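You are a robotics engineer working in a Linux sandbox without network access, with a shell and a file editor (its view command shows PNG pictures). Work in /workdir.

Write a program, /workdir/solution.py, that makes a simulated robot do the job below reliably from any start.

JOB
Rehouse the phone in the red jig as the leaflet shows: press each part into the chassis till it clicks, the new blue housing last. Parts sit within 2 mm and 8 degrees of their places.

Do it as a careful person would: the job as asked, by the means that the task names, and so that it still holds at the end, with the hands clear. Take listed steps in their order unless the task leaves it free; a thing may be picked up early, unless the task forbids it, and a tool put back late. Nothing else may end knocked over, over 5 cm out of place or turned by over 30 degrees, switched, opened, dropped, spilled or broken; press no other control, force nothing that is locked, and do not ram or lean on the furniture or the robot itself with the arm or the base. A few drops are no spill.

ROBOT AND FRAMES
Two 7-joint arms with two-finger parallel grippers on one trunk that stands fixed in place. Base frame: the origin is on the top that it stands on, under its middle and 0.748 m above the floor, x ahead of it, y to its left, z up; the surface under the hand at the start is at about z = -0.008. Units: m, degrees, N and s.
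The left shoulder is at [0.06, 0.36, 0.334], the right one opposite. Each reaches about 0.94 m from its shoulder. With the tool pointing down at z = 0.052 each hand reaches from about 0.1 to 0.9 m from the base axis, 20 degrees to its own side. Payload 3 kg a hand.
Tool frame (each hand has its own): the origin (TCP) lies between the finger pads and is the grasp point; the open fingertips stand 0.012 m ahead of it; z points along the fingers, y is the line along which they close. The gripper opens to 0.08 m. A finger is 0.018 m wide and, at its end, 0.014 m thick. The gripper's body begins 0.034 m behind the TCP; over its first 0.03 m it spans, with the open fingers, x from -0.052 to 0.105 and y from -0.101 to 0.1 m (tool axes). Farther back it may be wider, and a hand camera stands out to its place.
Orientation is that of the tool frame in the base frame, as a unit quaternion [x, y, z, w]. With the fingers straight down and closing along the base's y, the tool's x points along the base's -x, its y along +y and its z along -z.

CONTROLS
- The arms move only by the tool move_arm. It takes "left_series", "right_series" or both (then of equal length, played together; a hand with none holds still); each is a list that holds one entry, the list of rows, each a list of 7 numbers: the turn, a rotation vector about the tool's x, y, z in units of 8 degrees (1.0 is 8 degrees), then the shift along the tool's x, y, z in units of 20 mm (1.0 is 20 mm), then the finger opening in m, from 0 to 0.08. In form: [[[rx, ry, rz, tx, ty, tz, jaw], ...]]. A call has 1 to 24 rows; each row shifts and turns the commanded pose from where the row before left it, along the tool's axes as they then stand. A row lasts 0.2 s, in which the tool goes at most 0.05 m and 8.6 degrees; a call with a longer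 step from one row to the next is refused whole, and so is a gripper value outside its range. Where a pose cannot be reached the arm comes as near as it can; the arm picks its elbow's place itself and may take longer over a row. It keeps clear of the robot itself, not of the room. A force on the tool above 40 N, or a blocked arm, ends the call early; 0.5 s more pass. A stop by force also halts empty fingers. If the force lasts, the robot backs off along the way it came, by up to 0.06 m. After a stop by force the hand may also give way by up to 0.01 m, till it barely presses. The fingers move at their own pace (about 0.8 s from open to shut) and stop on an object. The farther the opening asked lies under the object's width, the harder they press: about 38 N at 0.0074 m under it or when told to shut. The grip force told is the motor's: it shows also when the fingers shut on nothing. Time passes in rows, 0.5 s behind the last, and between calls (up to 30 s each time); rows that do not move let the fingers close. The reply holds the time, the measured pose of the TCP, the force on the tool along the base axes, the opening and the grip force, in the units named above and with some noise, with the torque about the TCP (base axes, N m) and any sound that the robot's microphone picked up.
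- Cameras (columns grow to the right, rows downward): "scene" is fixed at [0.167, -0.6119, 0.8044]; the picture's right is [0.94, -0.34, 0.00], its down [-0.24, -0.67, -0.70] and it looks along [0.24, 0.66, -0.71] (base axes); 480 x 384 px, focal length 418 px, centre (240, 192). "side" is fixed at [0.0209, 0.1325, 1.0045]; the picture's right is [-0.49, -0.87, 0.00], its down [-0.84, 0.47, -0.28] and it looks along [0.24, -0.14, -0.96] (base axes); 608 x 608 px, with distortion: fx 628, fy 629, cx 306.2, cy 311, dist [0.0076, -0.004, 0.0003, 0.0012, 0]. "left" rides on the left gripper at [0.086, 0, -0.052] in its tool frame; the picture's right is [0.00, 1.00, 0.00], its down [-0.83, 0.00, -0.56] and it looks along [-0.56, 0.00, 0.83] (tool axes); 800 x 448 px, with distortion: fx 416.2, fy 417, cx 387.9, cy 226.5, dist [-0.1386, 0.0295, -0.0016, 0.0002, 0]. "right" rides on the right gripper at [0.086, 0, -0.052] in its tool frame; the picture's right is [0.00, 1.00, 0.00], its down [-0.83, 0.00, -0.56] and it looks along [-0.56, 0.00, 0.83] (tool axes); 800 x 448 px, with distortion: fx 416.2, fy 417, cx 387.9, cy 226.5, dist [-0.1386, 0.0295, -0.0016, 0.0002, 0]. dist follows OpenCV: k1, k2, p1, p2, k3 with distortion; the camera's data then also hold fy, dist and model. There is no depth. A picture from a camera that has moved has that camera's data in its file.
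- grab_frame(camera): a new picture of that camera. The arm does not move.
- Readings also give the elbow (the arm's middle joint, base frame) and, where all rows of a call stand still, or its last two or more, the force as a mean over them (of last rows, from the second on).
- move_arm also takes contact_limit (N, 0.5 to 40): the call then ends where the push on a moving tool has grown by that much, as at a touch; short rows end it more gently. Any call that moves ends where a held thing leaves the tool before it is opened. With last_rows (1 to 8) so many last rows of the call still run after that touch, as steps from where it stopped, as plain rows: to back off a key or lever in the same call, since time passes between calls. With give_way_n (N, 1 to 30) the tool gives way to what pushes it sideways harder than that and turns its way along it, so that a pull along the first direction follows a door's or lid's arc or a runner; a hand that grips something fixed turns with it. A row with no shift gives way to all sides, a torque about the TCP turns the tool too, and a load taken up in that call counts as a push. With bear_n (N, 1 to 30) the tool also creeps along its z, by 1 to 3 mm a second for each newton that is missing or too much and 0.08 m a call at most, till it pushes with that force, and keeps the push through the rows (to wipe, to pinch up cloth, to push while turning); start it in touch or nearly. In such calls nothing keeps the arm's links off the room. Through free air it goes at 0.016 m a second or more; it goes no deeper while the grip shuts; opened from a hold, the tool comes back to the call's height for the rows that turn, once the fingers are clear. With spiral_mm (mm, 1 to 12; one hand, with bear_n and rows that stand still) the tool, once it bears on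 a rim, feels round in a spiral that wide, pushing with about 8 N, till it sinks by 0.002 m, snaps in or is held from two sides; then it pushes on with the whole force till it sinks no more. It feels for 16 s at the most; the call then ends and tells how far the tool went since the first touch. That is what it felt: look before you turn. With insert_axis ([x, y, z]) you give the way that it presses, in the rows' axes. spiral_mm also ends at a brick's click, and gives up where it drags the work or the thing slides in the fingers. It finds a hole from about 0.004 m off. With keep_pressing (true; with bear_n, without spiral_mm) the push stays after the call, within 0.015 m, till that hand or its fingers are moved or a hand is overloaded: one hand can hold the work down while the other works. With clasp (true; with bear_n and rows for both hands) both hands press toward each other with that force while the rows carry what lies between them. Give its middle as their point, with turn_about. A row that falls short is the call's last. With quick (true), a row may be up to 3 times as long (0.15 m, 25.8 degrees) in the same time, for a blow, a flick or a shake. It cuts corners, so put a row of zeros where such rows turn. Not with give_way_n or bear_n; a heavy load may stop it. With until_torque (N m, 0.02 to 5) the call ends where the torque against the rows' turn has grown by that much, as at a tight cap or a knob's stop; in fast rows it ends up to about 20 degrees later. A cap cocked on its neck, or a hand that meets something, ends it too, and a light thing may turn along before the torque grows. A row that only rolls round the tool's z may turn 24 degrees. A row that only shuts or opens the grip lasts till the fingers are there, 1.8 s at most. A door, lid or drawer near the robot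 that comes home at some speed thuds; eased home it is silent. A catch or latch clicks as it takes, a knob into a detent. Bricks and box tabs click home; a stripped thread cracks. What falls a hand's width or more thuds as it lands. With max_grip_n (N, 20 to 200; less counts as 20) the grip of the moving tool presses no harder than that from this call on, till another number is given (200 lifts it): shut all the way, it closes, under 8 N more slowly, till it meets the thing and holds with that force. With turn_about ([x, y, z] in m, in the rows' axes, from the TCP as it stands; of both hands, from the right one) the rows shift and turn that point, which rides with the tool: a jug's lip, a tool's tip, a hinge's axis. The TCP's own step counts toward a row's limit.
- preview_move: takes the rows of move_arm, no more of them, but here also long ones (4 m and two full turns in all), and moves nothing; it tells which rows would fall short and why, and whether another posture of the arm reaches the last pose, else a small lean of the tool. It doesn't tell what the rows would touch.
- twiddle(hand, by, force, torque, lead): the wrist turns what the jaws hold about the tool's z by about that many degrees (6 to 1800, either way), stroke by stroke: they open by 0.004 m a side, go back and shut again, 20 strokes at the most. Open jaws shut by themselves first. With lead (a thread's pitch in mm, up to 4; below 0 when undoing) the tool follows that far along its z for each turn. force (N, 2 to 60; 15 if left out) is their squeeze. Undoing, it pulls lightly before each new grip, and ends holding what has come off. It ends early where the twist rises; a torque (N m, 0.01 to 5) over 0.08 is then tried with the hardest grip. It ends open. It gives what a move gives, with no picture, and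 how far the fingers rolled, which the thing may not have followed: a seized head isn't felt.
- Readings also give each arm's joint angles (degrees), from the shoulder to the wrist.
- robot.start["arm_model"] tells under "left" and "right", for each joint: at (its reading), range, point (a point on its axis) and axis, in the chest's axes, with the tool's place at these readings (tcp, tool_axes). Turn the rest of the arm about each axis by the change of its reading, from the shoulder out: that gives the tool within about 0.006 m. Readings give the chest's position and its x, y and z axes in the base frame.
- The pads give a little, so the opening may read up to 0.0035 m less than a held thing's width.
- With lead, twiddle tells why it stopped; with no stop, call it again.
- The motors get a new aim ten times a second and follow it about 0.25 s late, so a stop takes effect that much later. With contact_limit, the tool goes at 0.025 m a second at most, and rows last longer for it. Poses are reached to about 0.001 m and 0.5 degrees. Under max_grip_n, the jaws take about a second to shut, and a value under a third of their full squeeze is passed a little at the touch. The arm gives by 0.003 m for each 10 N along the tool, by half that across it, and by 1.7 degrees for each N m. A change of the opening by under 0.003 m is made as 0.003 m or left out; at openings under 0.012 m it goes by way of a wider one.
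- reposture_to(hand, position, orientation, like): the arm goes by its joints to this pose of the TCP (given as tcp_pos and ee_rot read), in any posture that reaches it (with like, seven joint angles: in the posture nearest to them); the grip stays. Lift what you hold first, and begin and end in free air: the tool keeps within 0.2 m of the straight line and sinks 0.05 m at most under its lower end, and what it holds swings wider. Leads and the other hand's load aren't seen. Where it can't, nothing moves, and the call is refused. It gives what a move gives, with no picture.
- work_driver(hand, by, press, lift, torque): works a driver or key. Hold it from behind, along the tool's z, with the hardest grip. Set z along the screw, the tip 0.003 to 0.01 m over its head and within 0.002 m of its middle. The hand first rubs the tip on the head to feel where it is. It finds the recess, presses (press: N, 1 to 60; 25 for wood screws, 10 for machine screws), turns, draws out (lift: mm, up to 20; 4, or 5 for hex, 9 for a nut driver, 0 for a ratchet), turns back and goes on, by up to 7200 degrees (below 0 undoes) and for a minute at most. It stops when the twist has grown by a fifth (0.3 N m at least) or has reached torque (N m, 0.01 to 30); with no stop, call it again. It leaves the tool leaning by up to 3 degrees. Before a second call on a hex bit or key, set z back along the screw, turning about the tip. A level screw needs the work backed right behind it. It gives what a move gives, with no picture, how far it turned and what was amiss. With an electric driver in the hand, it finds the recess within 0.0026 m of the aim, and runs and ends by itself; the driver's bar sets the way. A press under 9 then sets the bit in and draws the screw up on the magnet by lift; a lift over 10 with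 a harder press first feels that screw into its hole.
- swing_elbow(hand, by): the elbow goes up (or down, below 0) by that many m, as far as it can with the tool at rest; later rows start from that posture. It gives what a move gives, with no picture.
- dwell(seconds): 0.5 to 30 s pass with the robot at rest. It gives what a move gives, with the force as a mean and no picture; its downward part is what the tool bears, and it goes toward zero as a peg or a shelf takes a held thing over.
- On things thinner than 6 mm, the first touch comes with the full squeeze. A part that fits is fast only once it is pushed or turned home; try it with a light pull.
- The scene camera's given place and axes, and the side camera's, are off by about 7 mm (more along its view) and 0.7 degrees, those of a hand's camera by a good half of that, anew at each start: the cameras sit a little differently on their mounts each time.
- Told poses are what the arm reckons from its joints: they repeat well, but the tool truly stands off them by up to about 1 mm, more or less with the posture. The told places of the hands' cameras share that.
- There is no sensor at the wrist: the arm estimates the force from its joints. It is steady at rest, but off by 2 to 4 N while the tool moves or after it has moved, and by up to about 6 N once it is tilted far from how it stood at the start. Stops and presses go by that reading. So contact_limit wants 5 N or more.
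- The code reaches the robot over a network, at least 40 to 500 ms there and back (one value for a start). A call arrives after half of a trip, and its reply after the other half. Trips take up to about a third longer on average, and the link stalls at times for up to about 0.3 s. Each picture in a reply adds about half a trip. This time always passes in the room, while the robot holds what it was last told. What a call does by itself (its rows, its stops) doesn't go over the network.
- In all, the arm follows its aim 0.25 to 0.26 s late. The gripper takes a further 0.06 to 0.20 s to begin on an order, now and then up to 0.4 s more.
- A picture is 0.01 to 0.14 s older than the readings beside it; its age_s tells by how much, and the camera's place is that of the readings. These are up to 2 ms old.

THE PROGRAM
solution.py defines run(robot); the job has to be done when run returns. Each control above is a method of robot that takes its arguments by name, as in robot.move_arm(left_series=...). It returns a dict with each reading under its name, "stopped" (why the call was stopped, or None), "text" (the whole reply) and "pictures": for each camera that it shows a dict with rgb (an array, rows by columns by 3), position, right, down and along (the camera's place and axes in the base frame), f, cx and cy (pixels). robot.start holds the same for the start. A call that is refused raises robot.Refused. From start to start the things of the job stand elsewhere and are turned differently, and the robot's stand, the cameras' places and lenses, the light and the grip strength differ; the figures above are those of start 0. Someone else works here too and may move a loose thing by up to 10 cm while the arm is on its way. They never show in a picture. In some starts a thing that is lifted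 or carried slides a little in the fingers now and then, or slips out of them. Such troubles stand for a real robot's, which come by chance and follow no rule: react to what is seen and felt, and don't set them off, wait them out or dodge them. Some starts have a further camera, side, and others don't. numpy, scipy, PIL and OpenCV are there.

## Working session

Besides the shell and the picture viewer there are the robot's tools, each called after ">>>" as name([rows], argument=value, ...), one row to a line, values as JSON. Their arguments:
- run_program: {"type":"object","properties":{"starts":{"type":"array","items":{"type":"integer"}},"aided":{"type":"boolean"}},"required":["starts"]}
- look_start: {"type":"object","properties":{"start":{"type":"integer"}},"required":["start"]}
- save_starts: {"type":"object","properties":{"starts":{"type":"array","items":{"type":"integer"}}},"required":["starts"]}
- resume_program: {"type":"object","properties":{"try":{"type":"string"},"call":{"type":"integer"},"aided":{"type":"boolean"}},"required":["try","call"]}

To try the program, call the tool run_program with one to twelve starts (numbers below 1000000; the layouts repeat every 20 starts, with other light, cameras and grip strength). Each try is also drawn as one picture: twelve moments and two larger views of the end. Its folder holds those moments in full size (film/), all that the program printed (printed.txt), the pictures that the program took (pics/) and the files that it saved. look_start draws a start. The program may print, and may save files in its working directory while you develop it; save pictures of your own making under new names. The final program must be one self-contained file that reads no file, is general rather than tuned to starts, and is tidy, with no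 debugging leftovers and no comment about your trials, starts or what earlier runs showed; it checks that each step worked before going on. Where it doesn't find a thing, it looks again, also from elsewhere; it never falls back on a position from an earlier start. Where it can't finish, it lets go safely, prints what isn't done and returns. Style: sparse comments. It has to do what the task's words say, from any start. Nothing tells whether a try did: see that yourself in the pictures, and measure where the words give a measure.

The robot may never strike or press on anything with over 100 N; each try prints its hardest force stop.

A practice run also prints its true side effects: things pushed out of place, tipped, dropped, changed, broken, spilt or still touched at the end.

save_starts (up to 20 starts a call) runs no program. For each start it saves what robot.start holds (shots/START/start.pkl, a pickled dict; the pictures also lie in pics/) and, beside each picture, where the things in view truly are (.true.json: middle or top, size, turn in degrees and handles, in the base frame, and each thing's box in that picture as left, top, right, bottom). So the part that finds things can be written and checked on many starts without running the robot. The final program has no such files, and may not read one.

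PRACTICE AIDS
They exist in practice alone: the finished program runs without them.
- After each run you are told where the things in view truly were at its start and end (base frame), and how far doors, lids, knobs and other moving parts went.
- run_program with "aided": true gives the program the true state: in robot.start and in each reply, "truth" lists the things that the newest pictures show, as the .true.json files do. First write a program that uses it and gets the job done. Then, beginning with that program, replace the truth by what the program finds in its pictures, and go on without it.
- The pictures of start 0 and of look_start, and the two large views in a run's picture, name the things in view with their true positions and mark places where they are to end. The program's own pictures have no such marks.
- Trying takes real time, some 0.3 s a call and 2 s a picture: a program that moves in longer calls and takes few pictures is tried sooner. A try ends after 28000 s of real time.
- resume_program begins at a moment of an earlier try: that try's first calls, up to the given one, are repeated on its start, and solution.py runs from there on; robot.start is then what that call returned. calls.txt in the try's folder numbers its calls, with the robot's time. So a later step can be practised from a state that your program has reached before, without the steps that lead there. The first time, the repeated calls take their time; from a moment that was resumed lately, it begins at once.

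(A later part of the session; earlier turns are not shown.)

```bash
cd /workdir && cat build.sh && wc -l src/* && cat src/a_head.py src/b_see.py
```

```text
#!/bin/bash
cd /workdir
if [ "$1" = final ]; then cat src/[a-e]_*.py | grep -v '#D$' > solution.py; else cat src/*.py > solution.py; fi
python3 -m py_compile solution.py && wc -l solution.py
   59 src/a_head.py
  158 src/b_see.py
   73 src/c_models.py
  105 src/d_arm.py
  214 src/e_job.py
   15 src/z_trace.py
  624 total
"""Rehouses the phone in the red jig. Lengths are in mm, angles in degrees, poses are 4x4 matrices."""
from collections import namedtuple

import cv2
import numpy as np
from scipy.ndimage import gaussian_filter1d
from scipy.spatial.transform import Rotation

COLOURS = dict(black=(45, 45, 48), metal=(170, 172, 172), white=(195, 195, 192), gold=(195, 150, 55),
               red=(175, 40, 38), orange=(195, 110, 45), green=(55, 110, 85), navy=(50, 62, 105),
               blue=(40, 88, 195), yellow=(205, 165, 30), teal=(48, 118, 128))

# What a part looks like from above, layer on layer. x is to the right, y toward the phone's top, z up from its foot:
# (colour, colour around it, x, y, width, length, corner radius, foot z, top z)
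LOOKS = {
    'socket board': [('green', None, 0, 0, 51.5, 11.1, 5.55, .7, 1.1), ('metal', 'green', 0, -1.7, 8, 7.5, 0, 3.8, 3.8),
                     ('white', 'green', 21, 1, 5, 4, 0, 1.8, 1.8)],
    'logic board': [('navy', None, 0, 0, 51.4, 27, 1.8, .8, 1), ('metal', 'navy', -6, 0, 20.9, 16.9, 0, 3.75, 3.75),
                    ('white', 'navy', 21, -9, 6, 5, 0, 1.8, 1.8)],
    'jack': [('white', None, 0, 0, 8, 10, 0, .2, 5), ('gold', 'white', -2, 0, 1, 6, 0, 5.15, 5.15),
             ('gold', 'white', 2, 0, 1, 6, 0, 5.15, 5.15)],
    'earpiece': [('black', None, 0, 0, 14, 10, 0, .4, 4.3), ('gold', 'black', 0, 0, 12.1, 8.1, 1.2, 4.6, 4.6),
                 ('black', 'gold', 0, 0, 8.8, 2.9, 1.45, 4.7, 4.7)],
    'camera': [('metal', None, 0, 0, 10, 10, 0, 5, 5), ('black', 'metal', 0, 0, 8.2, 8.2, 4.1, 5.2, 6.7)],
    'loudspeaker': [('black', None, 0, 0, 28, 10, 0, .4, 4.8), ('metal', 'black', 0, 0, 15.1, 8.1, 1.2, 5, 5)]
    + [('black', 'metal', x, 0, .9, 5, 0, 5.1, 5.1) for x in (-4, -2, 0, 2, 4)],
    'motor': [('metal', None, 0, 0, 9.8, 9.8, 4.9, 3.9, 3.9), ('red', 'metal', 0, 0, 6.9, 6.9, 3.45, 4.2, 4.2)],
    'link strip': [('orange', None, 0, 0, 9, 79, 0, 3.7, 3.7), ('metal', 'orange', 0, 35.5, 8, 7, 0, 3.85, 3.85),
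                   ('metal', 'orange', 0, -35.5, 8, 7, 0, 3.85, 3.85)],
    'battery': [('white', None, 0, 0, 40, 48, 1.7, .6, 5.3), ('yellow', 'white', 0, 19.5, 38.3, 7.2, 0, 5.8, 5.8)],
    'shield': [('black', None, 0, 0, 51.4, 27, 1.7, 4.7, 4.7), ('orange', 'black', 0, 9.55, 46.1, 4.1, 0, 5, 5),
               ('white', 'black', -17, -5, 8.15, 8.15, 0, 5, 5)],
    'housing': [('blue', None, 0, 0, 57.8, 122.9, 8.2, -.3, 7.6), ('white', 'blue', -17, 51, 13.1, 13.1, 6.55, 8.6, 8.6),
                ('black', 'white', -17, 51, 9.5, 9.5, 4.75, 8.6, 8.6)],
}

# In the leaflet's order. seat: in the chassis's frame; grip: x, y, fingertip z and width in the part's frame;
# presses: points on its top; turns: how the hand may be turned against the part.
Part = namedtuple('Part', 'seat grip presses turns')
SQUARE, ROUND = (0, 180, -180), tuple(range(-90, 91, 10))
PARTS = {
    'socket board': Part((0, -52.7, 2.95), (0, -1.7, 2.7, 8.8), [(0, -1.7, 4)], SQUARE),
    'logic board': Part((0, 30.57, 2.95), (-6, 0, 2.6, 21), [(-2, 0, 3.8)], SQUARE),
    'earpiece': Part((0, 51.12, 2.95), (0, 0, 2.6, 14), [(0, 0, 4.5)], SQUARE),
    'jack': Part((17, 51.12, 2.95), (0, 0, 3.4, 8), [(1, 0, 5)], SQUARE),
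    'camera': Part((-17, 51.12, 2.95), (0, 0, 5.1, 8.4), [(0, 0, 6.8)], ROUND),
    'motor': Part((-20.75, -40.07, 2.95), (0, 0, 2.1, 10), [(0, 0, 4)], ROUND),
    'loudspeaker': Part((.3, -40.07, 2.95), (0, 0, 3.2, 28), [(0, 0, 4.8)], SQUARE),
    'link strip': Part((21, -15.1, 4.5), (0, 0, 1.8, 9), [(0, 0, 3.8)], SQUARE),
    'battery': Part((-5.7, -9, 2.95), (0, 0, 3.7, 40), [(0, 0, 5.7)], SQUARE),
    'shield': Part((0, 30.57, 4.5), (0, 0, 2.5, 51.4), [(0, 0, 5)], SQUARE),
    'housing': Part((0, 0, 4), (0, 0, 3.5, 58), [(0, 0, 8.4)], SQUARE),
}
TIP = 12  # from the tool's centre to the fingertips
PEDESTAL = 3.7  # from the jig's plate up to the feet of the parts on the mats


class Trouble(Exception):
    """A step did not work."""


def pose(x=0., y=0., z=0., yaw=0., pitch=0., roll=0.):
    T = np.eye(4)
    T[:3, :3] = Rotation.from_euler('ZYX', [yaw, pitch, roll], degrees=True).as_matrix()
    T[:3, 3] = x, y, z
    return T


def numbers(T):
    return np.r_[T[:3, 3], Rotation.from_matrix(T[:3, :3]).as_euler('ZYX', degrees=True)]


def apply(T, points):
    return np.asarray(points, float) @ T[:3, :3].T + T[:3, 3]


def wrap(angle, period=360):
    return (angle + period / 2) % period - period / 2


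inv = np.linalg.inv


def contrast(inside, outside):
    """The way the colour changes across an edge; between two bright colours only the hue is dependable."""
    if outside is None:
        return np.zeros(3)
    colours = np.array([COLOURS[inside], COLOURS[outside]], float)
    step = colours[1] - colours[0]
    if colours.max(1).min() > 150:
        step -= step.mean()
    return step / np.linalg.norm(step)


def line(start, end, normal, foot, top, step, pitch=1.5):
    """Edge samples, a row each: x, y, outward normal, foot z, top z, colour step along the normal (zero: any)."""
    n = max(2, round(np.linalg.norm(np.subtract(end, start)) / pitch))
    xy = np.linspace(start, end, 2 * n + 1)[1::2]
    return np.c_[xy, np.tile([*normal, foot, top, *step], (n, 1))]


def outline(colour, around, x, y, width, length, radius, foot, top):
    step, pitch, rows = contrast(colour, around), np.sqrt(width + length) / 6, []
    half = np.array([width, length]) / 2
    straight = half - max(radius, .4)
    for k, normal in enumerate(np.array([[1, 0], [0, 1], [-1, 0], [0, -1]])):
        across = np.array([-normal[1], normal[0]])
        middle, reach = (x, y) + half * normal, straight * across
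        if np.linalg.norm(reach) > .3:
            rows.append(line(middle - reach, middle + reach, normal, foot, top, step, pitch))
        for a in np.linspace(k, k + 1, 2 * round(1.5 * radius / pitch) + 1)[1::2] * np.pi / 2:
            ray = np.array([np.cos(a), np.sin(a)])
            rows.append([[*((x, y) + (half - radius) * (normal + across) + radius * ray), *ray, foot, top, *step]])
    return np.vstack(rows)


class View:
    """A picture with its camera's model."""

    def __init__(self, picture, mount=None, hand=None, gap=None):
        self.image = picture['rgb'].astype(np.float32)
        self.told = np.eye(4)
        self.told[:3, :3] = Rotation.from_matrix(np.array([picture[k] for k in ('right', 'down', 'along')]).T).as_matrix()
        self.told[:3, 3] = np.array(picture['position']) * 1000
        self.focal = np.array([picture['f'], picture.get('fy', picture['f'])])
        self.centre = np.array([picture['cx'], picture['cy']])
        self.lens = picture.get('dist', np.zeros(5))
        self.hand, self.gap = hand, gap
        self.camera = self.told if mount is None else self.told @ mount

    def pixels(self, points):
        """Where points given in the camera's frame show."""
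        xy = np.clip(points[..., :2] / np.maximum(points[..., 2:], 1), -1.6, 1.6)
        x, y = xy[..., 0], xy[..., 1]
        k1, k2, p1, p2, k3 = self.lens
        r = x * x + y * y
        gain = 1 + r * (k1 + r * (k2 + r * k3))
        bent = [x * gain + 2 * p1 * x * y + p2 * (r + 2 * x * x), y * gain + p1 * (r + 2 * y * y) + 2 * p2 * x * y]
        return np.stack(bent, -1) * self.focal + self.centre

    def shows(self, points, margin=4):
        """Which points, given in the camera's frame, are in the picture and not behind a finger."""
        uv = self.pixels(points)
        inside = np.all((uv > margin) & (uv < np.array(self.image.shape[1::-1]) - 1 - margin), -1)
        if self.hand is not None:
            to_hand = inv(self.hand) @ self.camera
            eye, points = to_hand[:3, 3], apply(to_hand, points)
            for x in (9.5, 3, -3, -9.5):
                share = (eye[0] - x) / np.maximum(eye[0] - points[..., 0], 1e-3)
                hit = eye + (points - eye) * share[..., None]
                side = abs(hit[..., 1]) - self.gap / 2
                inside &= ~((share < 1) & (hit[..., 2] < 13) & (side > -.7) & (side < 17 + np.maximum(-hit[..., 2], 0)))
        return inside

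    def plan(self, T, half, grain):
        """The plane z = 0 of T as seen from above, and which of it shows."""
        x, y = np.meshgrid(*(np.arange(-n, n + 1) * grain for n in np.round(np.divide(half, grain))))
        points = apply(inv(self.camera) @ T, np.stack([x, y, 0 * x], -1))
        return cv2.remap(self.image, self.pixels(points).astype(np.float32), None, cv2.INTER_LINEAR,
                         borderMode=cv2.BORDER_REPLICATE), self.shows(points)

    def edges(self, model, T, radius, hidden=True):
        """Finds the model's edges within radius pixels; T is its pose in the camera's frame."""
        eye = inv(T)[:3, 3]
        facing = ((eye[:2] - model[:, :2]) * model[:, 2:4]).sum(1) > 0
        points = np.c_[model[:, :2], np.where(facing, model[:, 4], model[:, 5])]
        keep = ~np.isnan(points[:, 2])
        if hidden:
            keep &= self.shows(apply(T, np.nan_to_num(points)))
        model, points = model[keep], points[keep]
        if not len(model):
            return points, np.zeros((0, 2)), np.zeros((0, 2)), np.zeros(0)
        outward = np.c_[model[:, 2:4], np.zeros(len(model))]
        uv = self.pixels(apply(T, points))
        along = self.pixels(apply(T, points + .1 * np.cross(outward, [0, 0, 1]))) - uv
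        along /= np.linalg.norm(along, axis=1, keepdims=True) + 1e-12
        normal = along[:, ::-1] * [1, -1]
        normal *= np.sign((normal * (self.pixels(apply(T, points + .1 * outward)) - uv)).sum(1, keepdims=True))
        offsets = np.arange(-radius - 2, radius + 2.01, .25)
        rays = uv[:, None] + normal[:, None] * offsets[:, None]
        profile = sum(cv2.remap(self.image, (rays + k * along[:, None]).astype(np.float32), None, cv2.INTER_LINEAR,
                                borderMode=cv2.BORDER_REPLICATE) for k in (-1, 0, 1)) / 3
        slope = 4 * gaussian_filter1d(profile, 2.8, axis=1, order=1)
        step = model[:, None, 6:9]
        strength = np.where(step.any(2), (slope * step).sum(2), np.linalg.norm(slope, axis=2))
        inner = strength[:, 8:-8]
        peaks = np.where((inner >= strength[:, 7:-9]) & (inner >= strength[:, 9:-7]), inner, 0)
        best = (peaks * (1 - .5 * (offsets[8:-8] / radius) ** 2)).argmax(1)
        rows = np.arange(len(best))
        a, b, c = (strength[rows, best + k] for k in (7, 8, 9))
        offset = offsets[best + 8] + .25 * np.clip(.5 * (a - c) / (a - 2 * b + c - 1e-9), -1, 1)
        return points, uv + normal * offset[:, None], normal, np.clip((peaks[rows, best] - 3) / 5, 0, 1)


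def fit(scene, spread, radii):
    """Fits the numbers x, of about the given spread, so that the edges of scene(x) lie on those in the pictures.

    scene(x) lists (view, edge model, pose in the camera's frame, whether fingers can hide it).
    Returns x and, for each entry, how many edge samples matched and how many should show.
    """
    spread = np.array(spread, float)
    x = np.zeros(len(spread))
    for radius in radii:
        found = [view.edges(model, T, radius, hidden) for view, model, T, hidden in scene(x * spread)]

        def misses(x):
            return [((view.pixels(apply(T, points)) - uv) * normal).sum(1)
                    for (view, _, T, _), (points, uv, normal, _) in zip(scene(x * spread), found)]

        miss = np.concatenate(misses(x))
        slopes = np.array([(np.concatenate(misses(x + d)) - miss) * 1e3 for d in np.eye(len(x)) / 1e3]).T
        trust, step = np.concatenate([f[3] for f in found]), np.zeros(len(x))
        for scale in np.geomspace(radius, max(radius / 5, .4), 6):
            weight = trust / (scale ** 2 + (miss + slopes @ step) ** 2)
            step = -np.linalg.solve(slopes.T * weight @ slopes + np.eye(len(x)), slopes.T * weight @ miss + x)
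        x = x + step
    return x * spread, np.array([[(f[3] * (abs(m) < .9)).sum(), len(m)] for f, m in zip(found, misses(x))])
```

```bash
cd /workdir && cat src/c_models.py src/d_arm.py
```

```text
def chassis_edges():
    floor, rib, rim = 2.95, 4.55, 5.5
    to_floor, to_jig = contrast('black', 'metal'), np.array([.7, -.7, 0])
    rows = [line((-10, side * 61.4), (10, side * 61.4), (0, side), 0, 3.5, to_jig, 1) for side in (-1, 1)]
    rows += [line((side * 28.85, -42), (side * 28.85, 42), (side, 0), 0, 3.5, to_jig, 2) for side in (-1, 1)]
    across = [(-58.6, 1, -19, 19, rim), (-46.81, -1, -24, 14, rib), (-45.37, 1, -12, 13, rib), (-34.78, -1, -12, 13, rib),
              (-33.35, 1, -24, 13, rib), (15.32, -1, -24, 13, rib), (16.75, 1, -24, 14, rib), (44.39, -1, -24, 24, rib)]
    lengthwise = [(-26.06, 1, -31, 42, rim), (26.06, -1, -50, 42, rim), (14.65, -1, -31, 14, rib), (16.03, 1, -44, 15, rib),
                  (-15.45, -1, -43, -36, rib), (-14.04, 1, -43, -36, rib)]
    for left, right in (-22.34, -11.72), (-7.35, 7.35), (12.72, 21.34):
        across += [(45.81, 1, left + 1, right - 1, rib), (56.43, -1, left + 1, right - 1, rib)]
        lengthwise += [(left, 1, 48, 54, rib), (right, -1, 48, 54, rib)]
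    rows += [line((a, y), (b, y), (0, side), floor, top, to_floor) for y, side, a, b, top in across]
    rows += [line((x, a), (x, b), (side, 0), floor, top, to_floor) for x, side, a, b, top in lengthwise]
    return np.vstack(rows)


def finger_edges(side):
    """The back and the end of a pad, on the finger's face toward the camera."""
    return np.vstack([line((side * 9.42, -5), (side * 9.42, 8), (side, 0), 0, 0, contrast('black', 'white'), .6),
                      line((side * 2.5, 9.5), (side * 8.5, 9.5), (0, 1), 0, 0, contrast('black', 'white'), .3)])


FINGERS = {side: finger_edges(side) for side in (-1, 1)}
EDGES = {name: np.vstack([outline(*layer) for layer in layers]) for name, layers in LOOKS.items()}
CHASSIS = chassis_edges()
JIG = outline('red', 'white', 0, 0, 93.4, 158.4, 5, np.nan, 0)
JIG[:, 6:] = -.7, .7, 0


def template(name, ground, grain):
    half = np.round((np.array(LOOKS[name][0][4:6]) / 2 + 3) / grain).astype(int)
    x, y = np.meshgrid(*(np.arange(-3 * n - 1, 3 * n + 2) * grain / 3 for n in half))
    image = np.full((*x.shape, 3), ground, np.float32)
    for colour, _, cx, cy, width, length, radius, _, _ in LOOKS[name]:
        corner = np.maximum([abs(x - cx) - width / 2 + radius, abs(y - cy) - length / 2 + radius], 0)
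        image[np.hypot(*corner) <= radius] = COLOURS[colour]
    return cv2.GaussianBlur(cv2.resize(image, tuple(2 * half + 1), interpolation=cv2.INTER_AREA), (0, 0), .8)


def spot(view, name, guess, reach, turn, grounds=(COLOURS['teal'],)):
    """The best likeness of a part within reach and turn of a guess: (score, pose)."""
    size, top = np.hypot(*LOOKS[name][0][4:6]), LOOKS[name][1][8]
    plane = pose(*numbers(guess)[:4]) @ pose(z=top)
    grain = max((view.camera[2, 3] - plane[2, 3]) / view.focal[0], size / 90, reach / 400)
    image, shown = view.plan(plane, [reach + size / 2 + 5] * 2, grain)
    side, steps = len(image), int(np.ceil(turn * (size + 8) / 420))
    best = -1, guess
    for yaw in np.linspace(-turn, turn, 2 * steps + 1):
        M = cv2.getRotationMatrix2D((side // 2, side // 2), yaw, 1)
        turned, valid = (cv2.warpAffine(a, M, (side, side)) for a in (image, shown.astype(np.uint8)))
        left, up, width, height = cv2.boundingRect(valid)
        turned, valid = (a[up:up + height, left:left + width] for a in (turned, valid))
        for ground in grounds:
            model = template(name, ground, grain)
            rows, columns = model.shape[:2]
            if height < rows or width < columns:
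                continue
            inner = np.s_[rows // 2:height - rows // 2, columns // 2:width - columns // 2]
            mean = cv2.blur(turned, (columns, rows))[inner]
            variance = (cv2.blur(turned ** 2, (columns, rows))[inner] - mean ** 2).sum(2)
            tint, expected = model.mean((0, 1)), model.var((0, 1)).sum()
            score = cv2.matchTemplate(turned, model, cv2.TM_CCOEFF) / (rows * columns)
            score /= np.sqrt(expected * np.maximum(variance, expected / 4))
            cosine = mean @ tint / (np.linalg.norm(mean, axis=2) * np.linalg.norm(tint) + 1)
            score = (score - 1.5 * np.maximum(np.arccos(np.minimum(cosine, 1)) - .12, 0)) * valid[inner]
            _, peak, _, (x, y) = cv2.minMaxLoc(score)
            if peak > best[0]:
                shift = np.array([x + left + columns // 2, y + up + rows // 2]) - side // 2
                best = peak, plane @ pose(yaw=yaw) @ pose(*shift * grain, -top)
    return best


def above(T, x=0., y=0., z=0., turn=0., pitch=0.):
    """The tool pointing down at a point of T, closing along T's x, its camera on the side of T's -y."""
    return T @ pose(x, y, z, 90 + turn, pitch) @ np.diag([-1., 1, -1, 1])


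def between(A, B, share):
    T = np.eye(4)
    T[:3, :3] = A[:3, :3] @ Rotation.from_rotvec(share * Rotation.from_matrix(A[:3, :3].T @ B[:3, :3]).as_rotvec()).as_matrix()
    T[:3, 3] = A[:3, 3] + np.round(share * (B[:3, 3] - A[:3, 3]), 1)
    return T


def stride(A, B):
    """The turn and the shift from A to B, in A's axes."""
    T = inv(A) @ B
    return Rotation.from_matrix(T[:3, :3]).as_rotvec(degrees=True), T[:3, 3]


class Arm:
    def __init__(self, robot, name):
        self.robot, self.name, self.side = robot, name, 1 if name == 'left' else -1
        self.base = np.array(robot.start['arm_model'][name]['point'][0][:2]) * 1000
        self.mount, self.told_mounts, self.sounds = np.eye(4), [], []
        self.dice = np.random.default_rng(0)
        self.read(robot.start)
        self.aim, self.jaw = self.at, 80

    def read(self, reply):
        self.at = pose(*np.array(reply[self.name + '_tcp_pos']) * 1000)
        self.at[:3, :3] = Rotation.from_quat(reply[self.name + '_ee_rot']).as_matrix()
        self.gap = reply[self.name + '_finger_gap'] * 1000
        self.force = np.array(reply[self.name + '_ft_force'])
        self.sounds += [text for text in reply['text'].splitlines() if text.startswith('heard')]
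        self.reply = reply; trace_reply(self, reply)  #D

    def series(self, poses):
        steps = [stride(A, B) for A, B in zip(poses, poses[1:])]
        return {self.name + '_series': [[np.r_[turn / 8, shift / 20, self.jaw / 1000].tolist() for turn, shift in steps]]}

    def move(self, *targets, jaw=None, rest=2, step=40, pressing=False):
        """Goes through the targets in straight lines."""
        self.jaw = self.jaw if jaw is None else float(np.clip(jaw, 0, 80))
        poses = [self.aim]
        for target in targets:
            start = poses[-1]
            turn, shift = map(np.linalg.norm, stride(start, target))
            n = max(1, int(np.ceil(max(turn / 8, shift / step))))
            poses += [between(start, target, (i + 1) / n) for i in range(n)]
        poses += poses[-1:] * rest
        for i in range(0, len(poses) - 1, 24):
            reply = self.robot.move_arm(max_grip_n=20, **self.series(poses[i:i + 25]))
            self.read(reply)
            self.aim = poses[i:i + 25][-1]
            if reply['stopped'] or 'measured one' in reply['text'] or 'out of reach' in reply['text']:
                self.aim = self.at
                raise Trouble(f'the {self.name} arm was stopped')
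        turn, shift = map(np.linalg.norm, stride(self.aim, self.at))
        if not pressing and (turn > 2.5 or shift > 4):
            trace('SHORT', turn, shift)  #D
            raise Trouble(f'the {self.name} arm fell short')

    def swing(self, target):
        """Poses on an arc round the arm's own foot."""
        (r0, a0), (r1, a1) = ((np.hypot(x, y), np.arctan2(y, x)) for x, y in (T[:2, 3] - self.base for T in (self.aim, target)))
        poses = []
        for share in np.linspace(0, 1, int(abs(a1 - a0) / .4) + 2)[1:]:
            angle = a0 + share * (a1 - a0)
            poses.append(between(self.aim, target, share))
            poses[-1][:2, 3] = self.base + (r0 + share * (r1 - r0)) * np.array([np.cos(angle), np.sin(angle)])
        return poses

    def settle(self, target, within, tries=12):
        """The arm lands a little differently each time: tries till x, y, z and yaw are within their bounds."""
        bias = np.zeros(6)
        for i in range(tries):
            miss = numbers(inv(self.at @ pose(z=TIP)) @ target @ pose(z=TIP))
            if np.all(abs(miss[:4]) <= np.multiply(within, 1 + i / tries)):
                break
            bias += .25 * np.clip(miss, -.6, .6)
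            self.move(target @ pose(*bias + self.dice.uniform(-1, 1, 6) * [.2, .2, .15, .05, .15, .15]), rest=0)
        trace('   settle', i, miss)  #D

    def grip(self, jaw):
        for _ in range(3):
            before = self.gap
            self.move(jaw=jaw, rest=1)
            if abs(self.gap - self.jaw) < 1 or abs(self.gap - before) < .5:
                break

    def reaches(self, *targets):
        try:
            text = self.robot.preview_move(**self.series([self.aim, *targets]))['text']
        except self.robot.Refused:
            return False
        return 'every row is in reach' in text

    def look(self):
        picture = self.robot.grab_frame(camera=self.name)['pictures'][self.name]
        view = View(picture, self.mount, gap=self.gap)
        self.told_mounts.append(numbers(inv(self.at) @ view.told))
        view.hand = view.told @ inv(pose(*np.median(self.told_mounts, 0)))
        trace_view(self, view, picture)  #D
        return view
```

```bash
cd /workdir && cat src/e_job.py src/z_trace.py
```

```text
def locate(views, model, guess, spread, radii=(4, 2.5, 1.5)):
    """Refines a pose in the base frame. Returns it and the share of the edges that matched in each view."""
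    x, count = fit(lambda x: [(v, model, inv(v.camera) @ guess @ pose(*x), True) for v in views], spread, radii)
    return guess @ pose(*x), count[:, 0] / np.maximum(count[:, 1], 20)


def patches(view, colour, z):
    """The red or teal patches at height z: (pose, width, length)."""
    origin = pose(300, 0, z)
    image, shown = view.plan(origin, (450, 950), 2)
    r, g, b = np.moveaxis(image / (image.sum(2, keepdims=True) + 20), 2, 0)
    mask = shown & (r - g > .15 if colour == 'red' else (np.minimum(g, b) - r > .11) & (abs(g - b) < .09))
    mask = cv2.morphologyEx(mask.astype(np.uint8), cv2.MORPH_CLOSE, np.ones((5, 5)))
    for contour in cv2.findContours(mask, cv2.RETR_EXTERNAL, cv2.CHAIN_APPROX_SIMPLE)[0]:
        (x, y), (width, length), yaw = cv2.minAreaRect(contour)
        if width > length:
            width, length, yaw = length, width, yaw + 90
        yield origin @ pose(2 * x - 450, 2 * y - 950, 0, wrap(yaw + 90, 180) - 90), 2 * width, 2 * length


def find_jig(views):
    found = [(abs(width - 93) + abs(length - 158), T) for view in views for T, width, length in patches(view, 'red', 5)]
    miss, T = min(found, key=lambda f: f[0], default=(np.inf, None))
    return T if miss < 30 else None


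class Job:
    def __init__(self, robot):
        self.robot = robot
        self.arms = [Arm(robot, 'left'), Arm(robot, 'right')]
        self.busy = None
        self.chassis, self.places, self.done = None, {}, []

    def park(self, arm):
        x, y = self.chassis[:2, 3] - arm.base
        angle = np.arctan2(y, x) + arm.side * np.radians(75)
        home = above(pose(*arm.base + 310 * np.array([np.cos(angle), np.sin(angle)]), 340, -90))
        arm.move(pose(z=max(340 - arm.aim[2, 3], 0)) @ arm.aim, rest=0)
        arm.move(*arm.swing(home))

    def call(self, arm):
        """Gives the work area to one arm."""
        if self.busy is not arm:
            if self.busy:
                self.park(self.busy)
            self.busy = arm
            arm.move(*arm.swing(above(self.chassis, z=330)))

    def calibrate(self, arm):
        """Finds how the camera sits on the hand, from its own fingers and the level jig."""
        arm.move(above(self.chassis, 0, 35, 110, pitch=25), jaw=80, rest=4)
        views = [arm.look()]
        jig = find_jig(views)
        arm.move(above(jig, 0, 25, 80), jaw=20, rest=5)
        views.append(arm.look())

        def scene(x, models):
            items = []
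            for view, drift in zip(views, (np.eye(4), pose(*x[10:16]))):
                to_camera = inv(view.told @ mount @ pose(*x[:6]))
                items += [(view, model, to_camera @ jig @ pose(*x[6:10]) @ drift, True) for model in models]
                items += [(view, model, to_camera @ view.hand @ pose(8.85, side * view.gap / 2, 0, 90, 0, 90), False)
                          for side, model in FINGERS.items()]
            return items

        mount = np.eye(4)
        for models, radii in ([JIG], (40, 20, 10, 5)), ([JIG, CHASSIS], (3, 2)), ([CHASSIS], (2, 1.5)):
            x, count = fit(lambda x: scene(x, models), [3] * 3 + [.4] * 3 + [5] * 4 + [.1] * 3 + [.02] * 3, radii)
            mount, jig = mount @ pose(*x[:6]), jig @ pose(*x[6:10])
        trace('calib', arm.name, numbers(mount), numbers(jig), x[10:], count[:, 0] / count[:, 1])  #D
        arm.mount, self.chassis = mount, jig

    def survey(self):
        self.chassis = find_jig([View(p) for name, p in self.robot.start['pictures'].items()])
        for arm in self.arms:
            self.park(arm)
        best = {}
        for arm in self.arms[::-1]:
            self.call(arm)
            self.calibrate(arm)
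            arm.move(above(self.chassis, z=200))
            views = []
            for side in 130, 200:
                arm.move(above(self.chassis, -side * arm.side, 30, 300, pitch=28), jaw=80, rest=3)
                views.append(arm.look())
            for mat, width, length in patches(views[1], 'teal', self.chassis[2, 3] + PEDESTAL):
                if width > 100:
                    for name in PARTS:
                        found = spot(views[1], name, pose(*mat[:3, 3], numbers(self.chassis)[3]), 110, 42)
                        if found[0] > best.get(name, (0,))[0]:
                            best[name] = found
        self.places = {name: T for name, (_, T) in best.items()}
        for n, (s, T) in best.items(): trace('  ', n, round(s, 2), numbers(T)[:4])  #D

    def sight(self, arm, name, place, turn):
        """Measures a lying part from high and from low; leaves the hand over it."""
        x, y, tip, width = PARTS[name].grip
        arm.move(above(place, x, y, tip + TIP + 90, turn), jaw=width + 16, rest=3)
        views = [arm.look()]
        score, found = spot(views[0], name, place, 25, 0 if name == 'motor' else 15)
        place, share = locate(views, EDGES[name], found, [1, 1, .01, 4])
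        arm.move(above(place, x, y, tip + TIP + 12, turn) @ pose(x=10))
        views.append(arm.look())
        place, share = locate(views, EDGES[name], place, [1, 1, 1, 2])
        trace('  sight', round(score, 2), numbers(place)[:4], share, 'z over jig %.2f' % (place[2, 3] - self.chassis[2, 3]))  #D
        return place

    def pick(self, arm, name, place, turn):
        """Grips and lifts a part. Returns its pose in the tool's frame."""
        x, y, tip, width = PARTS[name].grip
        grip = above(place, x, y, tip + TIP, turn)
        arm.move(pose(z=6) @ grip, rest=0)
        arm.grip(max(width + 4, 13))
        arm.move(grip, step=3, rest=1)
        arm.settle(grip, [.5, .5, .2, 1])
        before = arm.at
        arm.grip(width - 8)
        trace('  grip gap %.1f' % arm.gap, arm.force, stride(grip, arm.at)[1])  #D
        held = inv(between(before, arm.at, .5)) @ place
        arm.move(pose(z=4) @ arm.aim, pose(z=22) @ arm.aim, step=10)
        view = arm.look()
        found, share = locate([view], EDGES[name], view.hand @ held, [.5, .5, .5, 1], (5, 3, 2, 1.5))  #D
        trace('  free', numbers(inv(view.hand @ held) @ found), share)  #D
        held, share = self.check_hold(view, name, held)
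        return held

    def check_hold(self, view, name, held):
        """Refines a held part's pose across the line of sight, which is all that one picture tells well."""
        T = inv(view.camera) @ view.hand @ held
        sight = inv(T)[:3, 3] / np.linalg.norm(T[:3, 3])
        level = np.cross(sight, [0, 0, 1]) / np.hypot(*sight[:2])
        across = np.array([level, np.cross(sight, level)])
        x, count = fit(lambda x: [(view, EDGES[name], T @ pose(*x[:2] @ across, x[2]), True)], [.5, .5, 1], (5, 3, 2, 1.5))
        trace('  held', x[:2] @ across, x[2:], count[:, 0] / count[:, 1])  #D
        return held @ pose(*x[:2] @ across, x[2]), count[0, 0] / max(count[0, 1], 20)

    def insert(self, arm, name, held, off=(0, 0)):
        part = PARTS[name]
        size = max(LOOKS[name][0][4:6]) / 2
        turn = wrap(-numbers(np.diag([-1., 1, -1, 1]) @ held)[3] - 90)
        aside = {'housing': 85, 'battery': 40, 'link strip': 40}.get(name, 0) * -arm.side
        arm.move(above(self.chassis, 0, 0, 70, turn) @ pose(-5, -aside), step=25, rest=3)
        view = arm.look()
        old = self.chassis  #D
        self.chassis, share = locate([view], CHASSIS, self.chassis, [1, 1, 1, .5])
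        trace('  chassis', numbers(inv(old) @ self.chassis)[:4], share)  #D
        seat = self.chassis @ pose(*part.seat) @ pose(*off) @ inv(held)
        arm.move(pose(z=20) @ seat, pose(z=8) @ seat, pose(z=4) @ seat, pose(z=1.9) @ seat, step=20, rest=1)
        arm.settle(pose(z=1.9) @ seat, [.15, .15, .3, np.degrees(.15 / size)])
        trace('  down', numbers(inv(self.chassis @ pose(*part.seat)) @ arm.at @ held), arm.force)  #D
        arm.grip(max(part.grip[3] + 4, 13))
        arm.move(pose(z=14) @ arm.aim, step=7, rest=0)

    def inspect(self, arm, name, lift):
        arm.move(above(self.chassis, 0, 5 + max(PARTS[name].seat[1], 0) * .8, 70))
        view = arm.look()
        old = self.chassis  #D
        self.chassis, s = locate([view], CHASSIS, self.chassis, [1, 1, 1, .5], (5, 3, 2, 1.5))
        seat = self.chassis @ pose(*PARTS[name].seat)
        found, share = locate([view], EDGES[name], seat @ pose(z=lift), [1, 1, 1e-4, 3], (6, 4, 2.5, 1.5))
        trace('  inspect', numbers(inv(seat) @ found)[:4], share, 'chassis', numbers(inv(old) @ self.chassis)[:4], s)  #D
        return found

    def press(self, arm, name, found, drag=0):
        seat = self.chassis @ pose(*PARTS[name].seat)
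        off = (inv(seat) @ found)[:2, 3]
        point = above(seat @ pose(*off), *PARTS[name].presses[0]) @ pose(z=-TIP)
        arm.move(pose(z=20) @ point, pose(z=4) @ point, jaw=0, rest=0)
        arm.grip(0)
        arm.sounds.clear()
        log = []  #D
        if drag:
            arm.move(pose(z=.3) @ point, step=1.5, rest=0, pressing=True)
            log.append((*numbers(inv(point) @ arm.at)[:3].round(1), arm.force[2]))  #D
            point = pose(*seat[:3, :2] @ off / np.linalg.norm(off) * -drag) @ point
            arm.move(pose(z=.3) @ point, step=.5, rest=0, pressing=True)
            log.append((*numbers(inv(point) @ arm.at)[:3].round(1), *arm.force))  #D
        for depth in np.arange(1, 10, 1.5):
            arm.move(pose(z=-depth) @ point, step=1.5, rest=0, pressing=True)
            log.append((round(arm.at[2, 3] - point[2, 3], 1), arm.force[2]))  #D
            if arm.sounds or arm.force[2] > 29:
                break
        trace('  press', ' '.join('/'.join('%.1f' % v for v in l) for l in log), arm.sounds)  #D
        arm.move(pose(z=3) @ point, step=2, rest=0)
        arm.move(pose(z=14) @ point, rest=0)
        return bool(arm.sounds)

    def work(self):
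        self.survey()
        for name in PARTS:
            trace('==', name)  #D
            place = self.places[name]
            if name == 'motor':
                place = pose(*place[:3, 3], numbers(self.places['loudspeaker'])[3])
            arm = min(self.arms, key=lambda a: max(310 - np.hypot(*place[:2, 3] - a.base), 0) / 20 + (a is not self.busy))
            self.call(arm)
            arm.move(above(self.chassis, 0, 0, 110), rest=0)
            place = self.sight(arm, name, place, 0)
            held = self.pick(arm, name, place, 0)
            self.insert(arm, name, held)
            for drag in 0, 1.5, 2.5:
                if self.press(arm, name, self.inspect(arm, name, 1.5), drag):
                    break
            self.inspect(arm, name, 0)
        self.park(self.busy)


def run(robot):
    try:  #D
        Job(robot).work()
    finally:  #D
        trace_end()  #D


import pickle, sys
np.set_printoptions(precision=2, suppress=True, linewidth=200)
LOG, LINES, CALLS = [], [], [0]
def trace(*a): LINES.append(' '.join(map(str, a)))
def trace_reply(arm, r):
    CALLS[0] += 1
    x = [l for l in r['text'].split('\n') if not l.startswith(('clock', 'left_', 'right_', 'chest', 'left joints', 'right joints', 'head pan', 'stops so far'))]
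    if x and r['clock'] > 0: trace('   >>', r['clock'], x, arm.force)
def trace_view(arm, view, picture):
    LOG.append(dict(tag=sys._getframe(2).f_code.co_name, name=sys._getframe(2).f_locals.get('name'), arm=arm.name, pic=picture, hand=view.hand, gap=view.gap, mount=arm.mount, chassis=getattr(sys._getframe(2).f_locals.get('self'), 'chassis', None), t=arm.reply['clock']))
def trace_end():
    for l in LOG: l['pic'] = dict(l['pic'], rgb=cv2.imencode('.jpg', l['pic']['rgb'], [cv2.IMWRITE_JPEG_QUALITY, 97, cv2.IMWRITE_JPEG_SAMPLING_FACTOR, cv2.IMWRITE_JPEG_SAMPLING_FACTOR_444])[1])
    pickle.dump(LOG, open('log.pkl', 'wb')); open('trace.txt', 'w').write('\n'.join(LINES) + '\n')
```

```bash
cd /workdir && cat dev/u.py dev/exp.py dev/show.py dev/tips.py; ls; ls runs; ls dev
```

```text
import sys,pickle,glob,time
exec(''.join(open(f).read() for f in sorted(glob.glob('/workdir/src/[a-c]_*.py'))))
np.set_printoptions(precision=2,suppress=True,linewidth=190)
KEY={'blue logic board':'logic board','green socket board':'socket board','square camera':'camera','gold earpiece':'earpiece','white headphone jack':'jack','round vibration motor':'motor','long loudspeaker':'loudspeaker','orange link strip':'link strip','black board shield':'shield','small phone battery':'battery','new blue housing':'housing'}
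def save(n,im): cv2.imwrite(n,cv2.cvtColor(np.ascontiguousarray(np.clip(im,0,255)).astype(np.uint8),cv2.COLOR_RGB2BGR))
def grid(ims,n):
    h=max(i.shape[0] for i in ims); w=max(i.shape[1] for i in ims)
    ims=[np.pad(i,((0,h-i.shape[0]),(0,w-i.shape[1]),(0,0))) for i in ims]; ims+=[ims[0]*0]*(-len(ims)%n)
    return np.vstack([np.hstack(ims[i:i+n]) for i in range(0,len(ims),n)])
def overlay(v,items,centre=None,w=800,h=448,k=2):
    c=np.array([399.5,223.5]) if centre is None else np.round(centre)+.5
    im=cv2.resize(cv2.getRectSubPix(v.image.astype(np.uint8),(w,h),tuple(map(float,c))),None,fx=k,fy=k,interpolation=cv2.INTER_CUBIC)
    for E,T,*hid in items:
        P,uv,n,tr=v.edges(E,T,1.5,*hid); u=v.pixels(apply(T,P)); ok=(abs(((u-uv)*n).sum(1))<.9)&(tr>.3)
        for q,o in zip(u,ok):
            q=((q-c+[w/2,h/2])*k-.5)*16
            cv2.circle(im,(int(q[0]),int(q[1])),14,(0,255,0) if o else (255,0,255),-1,cv2.LINE_AA,4)
    return im[::-1,::-1]
def load(run):
    L=pickle.load(open(sorted(glob.glob(f'/workdir/runs/{run}/log.pkl'))[-1],'rb'))
    for l in L:
        l['pic']['rgb']=cv2.imdecode(l['pic']['rgb'],1)
    return L
def view(l): return View(l['pic'],l['mount'],l['hand'],l['gap'])
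# usage: exp.py run time body.py : builds solution.py that resumes with the logged calibration
from u import *
L=load(sys.argv[1]); t=float(sys.argv[2]); M={l['arm']:l['mount'] for l in L if l['t']<=t}
TM={l['arm']:numbers(inv(l['hand'])@View(l['pic']).told) for l in L}
ch=([l for l in L if l['t']>t+.2]+L[-1:])[0]['chassis']
s=''.join(open(f).read() for f in sorted(glob.glob('src/*.py')))
s+=f'''

def run(robot):
    robot.start.setdefault('arm_model', dict(left=dict(point=[[.06,.36]]), right=dict(point=[[.06,-.36]])))
    job = Job(robot); job.chassis = np.array({ch.tolist()})
    for a in job.arms:
        a.mount = np.array({ {k:v.tolist() for k,v in M.items()} }[a.name]); a.told_mounts = [{ {k:v.tolist() for k,v in TM.items()} }[a.name]] * 9; a.jaw = min(a.gap, 80)
    try: body(job, *job.arms)
    finally: trace_end()
'''+open(sys.argv[3]).read()
open('solution.py','w').write(s)
from u import *
# usage: show.py run tag [k]  -> crops about the seat
L=load(sys.argv[1]); ims=[]
sel=[l for l in L if l['tag']==sys.argv[2] and (len(sys.argv)<5 or l['name'] in sys.argv[4].split(','))][slice(*[int(x) if x else None for x in sys.argv[3].split(':')])]
for l in sel:
    v=view(l); n=l['name']; P=apply(inv(v.camera)@l['chassis'],np.add(PARTS[n].seat,[0,0,2])); u=v.pixels(P)
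    w=int((max(LOOKS[n][0][4:6])+22)*416/P[2]); im=cv2.getRectSubPix(l['pic']['rgb'],(w,w*2//3),tuple(map(float,u)))
    im=np.ascontiguousarray(cv2.resize(im,(384,256),interpolation=cv2.INTER_CUBIC)[::-1,::-1]); im=(255*(im/255)**.7).astype(np.uint8); cv2.putText(im,'%s %.0f'%(n,l['t']),(3,14),0,.5,(255,255,0),1); ims.append(im)
save('v/a.png',grid(ims,4))
from u import *
L=load(sys.argv[1]); sl=slice(*[int(x) if x else None for x in sys.argv[2].split(':')]) if len(sys.argv)>2 else slice(None); ims=[]
for l in L[sl]:
    v=view(l); u=v.pixels(apply(inv(v.camera)@v.hand,[0,0,16])); im=cv2.getRectSubPix(l['pic']['rgb'],(192,112),tuple(map(float,u)))
    im=np.ascontiguousarray(cv2.resize(im,None,fx=2,fy=2,interpolation=cv2.INTER_CUBIC)[::-1,::-1]); im=(255*(im/255)**.6).astype(np.uint8); cv2.putText(im,'%s %.0f'%(l['tag'],l['t']),(3,14),0,.5,(255,255,0),1); ims.append(im)
save('v/a.png',grid(ims,4 if len(ims)>6 else 3))
__pycache__
build.sh
dev
pics
runs
shots
solution.py
src
start0
tab.py
v
002_start1
003_start0
004_start0
005_start0
006_start0
007_start0
008_start0
009_start19
009_start4
010_start10
010_start15
010_start3
010_start5
011_start3
012_start3
013_start3
014_start3
015_start3
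c1.pkl
c1.py
d1.py
edge.py
exp.py
f1.py
lay.py
layouts.pkl
lib0.py
lib1.py
m1.npy
m1.py
m2.npy
m2.py
m3.py
m4.py
p1.pkl
p1.py
p2.pkl
p2.py
show.py
tips.py
u.py
vis.py
```

```bash
cd /workdir && sed -i "s/'shield': Part((0, 30.57, 4.5)/'shield': Part((0, 30.57, 3.2)/; s/'link strip': Part((21, -15.1, 4.5)/'link strip': Part((21, -15.1, 2.95)/" src/a_head.py && ./build.sh
```

```text
624 solution.py
```

>>> run_program(starts=[3])

```text
start 3: the program crashed; ended at 74 s after 44 calls; force stops 0; side effects: none; picture: runs/016_start3/film.png
truly, at the start (base frame, m): blue logic board middle [0.311, -0.123, 0.012], turned -63.0 degrees; green socket board middle [0.18, 0.178, 0.012], turned -96.0 degrees; square camera middle [0.292, 0.187, 0.013], turned -98.0 degrees; gold earpiece middle [0.285, 0.138, 0.012], turned -100.0 degrees; white headphone jack middle [0.278, 0.088, 0.012], turned -95.0 degrees; round vibration motor middle [0.238, 0.195, 0.012], turned -97.0 degrees; long loudspeaker middle [0.231, 0.146, 0.012], turned -99.0 degrees; orange link strip middle [0.195, 0.096, 0.012], turned -101.0 degrees; black board shield middle [0.259, -0.152, 0.012], turned -58.0 degrees; small phone battery middle [0.199, -0.186, 0.012], turned -60.0 degrees; new blue housing middle [0.299, -0.238, 0.014], turned -62.0 degrees; blue charging board middle [0.356, 0.302, 0.039], turned -89.0 degrees; white sleeve middle [0.386, 0.438, 0.027], turned -89.0 degrees; phone leaflet middle [0.561, -0.005, 0.129], turned -81.0 degrees; power bank leaflet middle [0.551, 0.612, 0.129], turned -89.0 degrees; silver torch lens middle [0.298, 0.302, 0.014], turned -89.0 degrees
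truly, at the end (base frame, m): blue logic board middle [0.311, -0.123, 0.012], turned -63.0 degrees; green socket board middle [0.18, 0.178, 0.012], turned -96.0 degrees; square camera middle [0.292, 0.187, 0.013], turned -98.0 degrees; gold earpiece middle [0.285, 0.138, 0.012], turned -100.0 degrees; white headphone jack middle [0.278, 0.088, 0.012], turned -95.0 degrees; round vibration motor middle [0.238, 0.195, 0.012], turned -97.0 degrees; long loudspeaker middle [0.231, 0.146, 0.012], turned -99.0 degrees; orange link strip middle [0.195, 0.096, 0.012], turned -101.0 degrees; black board shield middle [0.259, -0.152, 0.012], turned -58.0 degrees; small phone battery middle [0.199, -0.186, 0.012], turned -60.0 degrees; new blue housing middle [0.299, -0.238, 0.014], turned -62.0 degrees; small parts mat middle [0.231, 0.146, 0.003], turned -98.0 degrees; red button middle [0.215, 0.278, 0.014], turned -89.0 degrees; blue port bung middle [0.259, 0.279, 0.014], turned -89.0 degrees; red button middle [0.214, 0.324, 0.014], turned -89.0 degrees; blue port bung middle [0.258, 0.325, 0.014], turned -89.0 degrees
Traceback (most recent call last):
  File "solution.py", line 607, in run
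    Job(robot).work()
    ~~~~~~~~~~~~~~~^^
  File "solution.py", line 596, in work
    held = self.pick(arm, name, place, 0)
  File "solution.py", line 517, in pick
    arm.move(pose(z=4) @ arm.aim, pose(z=22) @ arm.aim, step=10)
    ~~~~~~~~^^^^^^^^^^^^^^^^^^^^^^^^^^^^^^^^^^^^^^^^^^^^^^^^^^^^
  File "solution.py", line 348, in move
    raise Trouble(f'the {self.name} arm was stopped')
<run_path>.Trouble: the right arm was stopped
```

```bash
cd /workdir && tail -8 runs/016_start3/trace.txt | cut -c1-500; tail -8 runs/016_start3/calls.txt | cut -c1-250
```

```text
   battery 0.9 [ 199.22 -185.73    9.48  -62.84]
   shield 0.85 [ 259.36 -152.12    9.48  -59.09]
   housing 0.67 [ 299.33 -238.43    9.48  -61.09]
== socket board
  sight 0.62 [179.21 178.49  10.11 -96.32] [0.91 0.72] z over jig 4.14
   settle 3 [-0.41  0.3  -0.11  0.01 -0.12  0.11]
  grip gap 8.0 [ 0.5 -0.1  1. ] [ 0.3  -0.21  0.11]
   >> 73.5 ['stopped in row 2 (right hand): the held thing left the tool; the commanded pose is now the measured one'] [ 1.1  1.1 -0.4]
37 66.9 s move_arm
38 68.2 s move_arm
39 69.0 s move_arm
40 69.8 s move_arm
41 70.7 s move_arm
42 71.9 s move_arm
43 72.7 s move_arm
44 73.5 s move_arm
```

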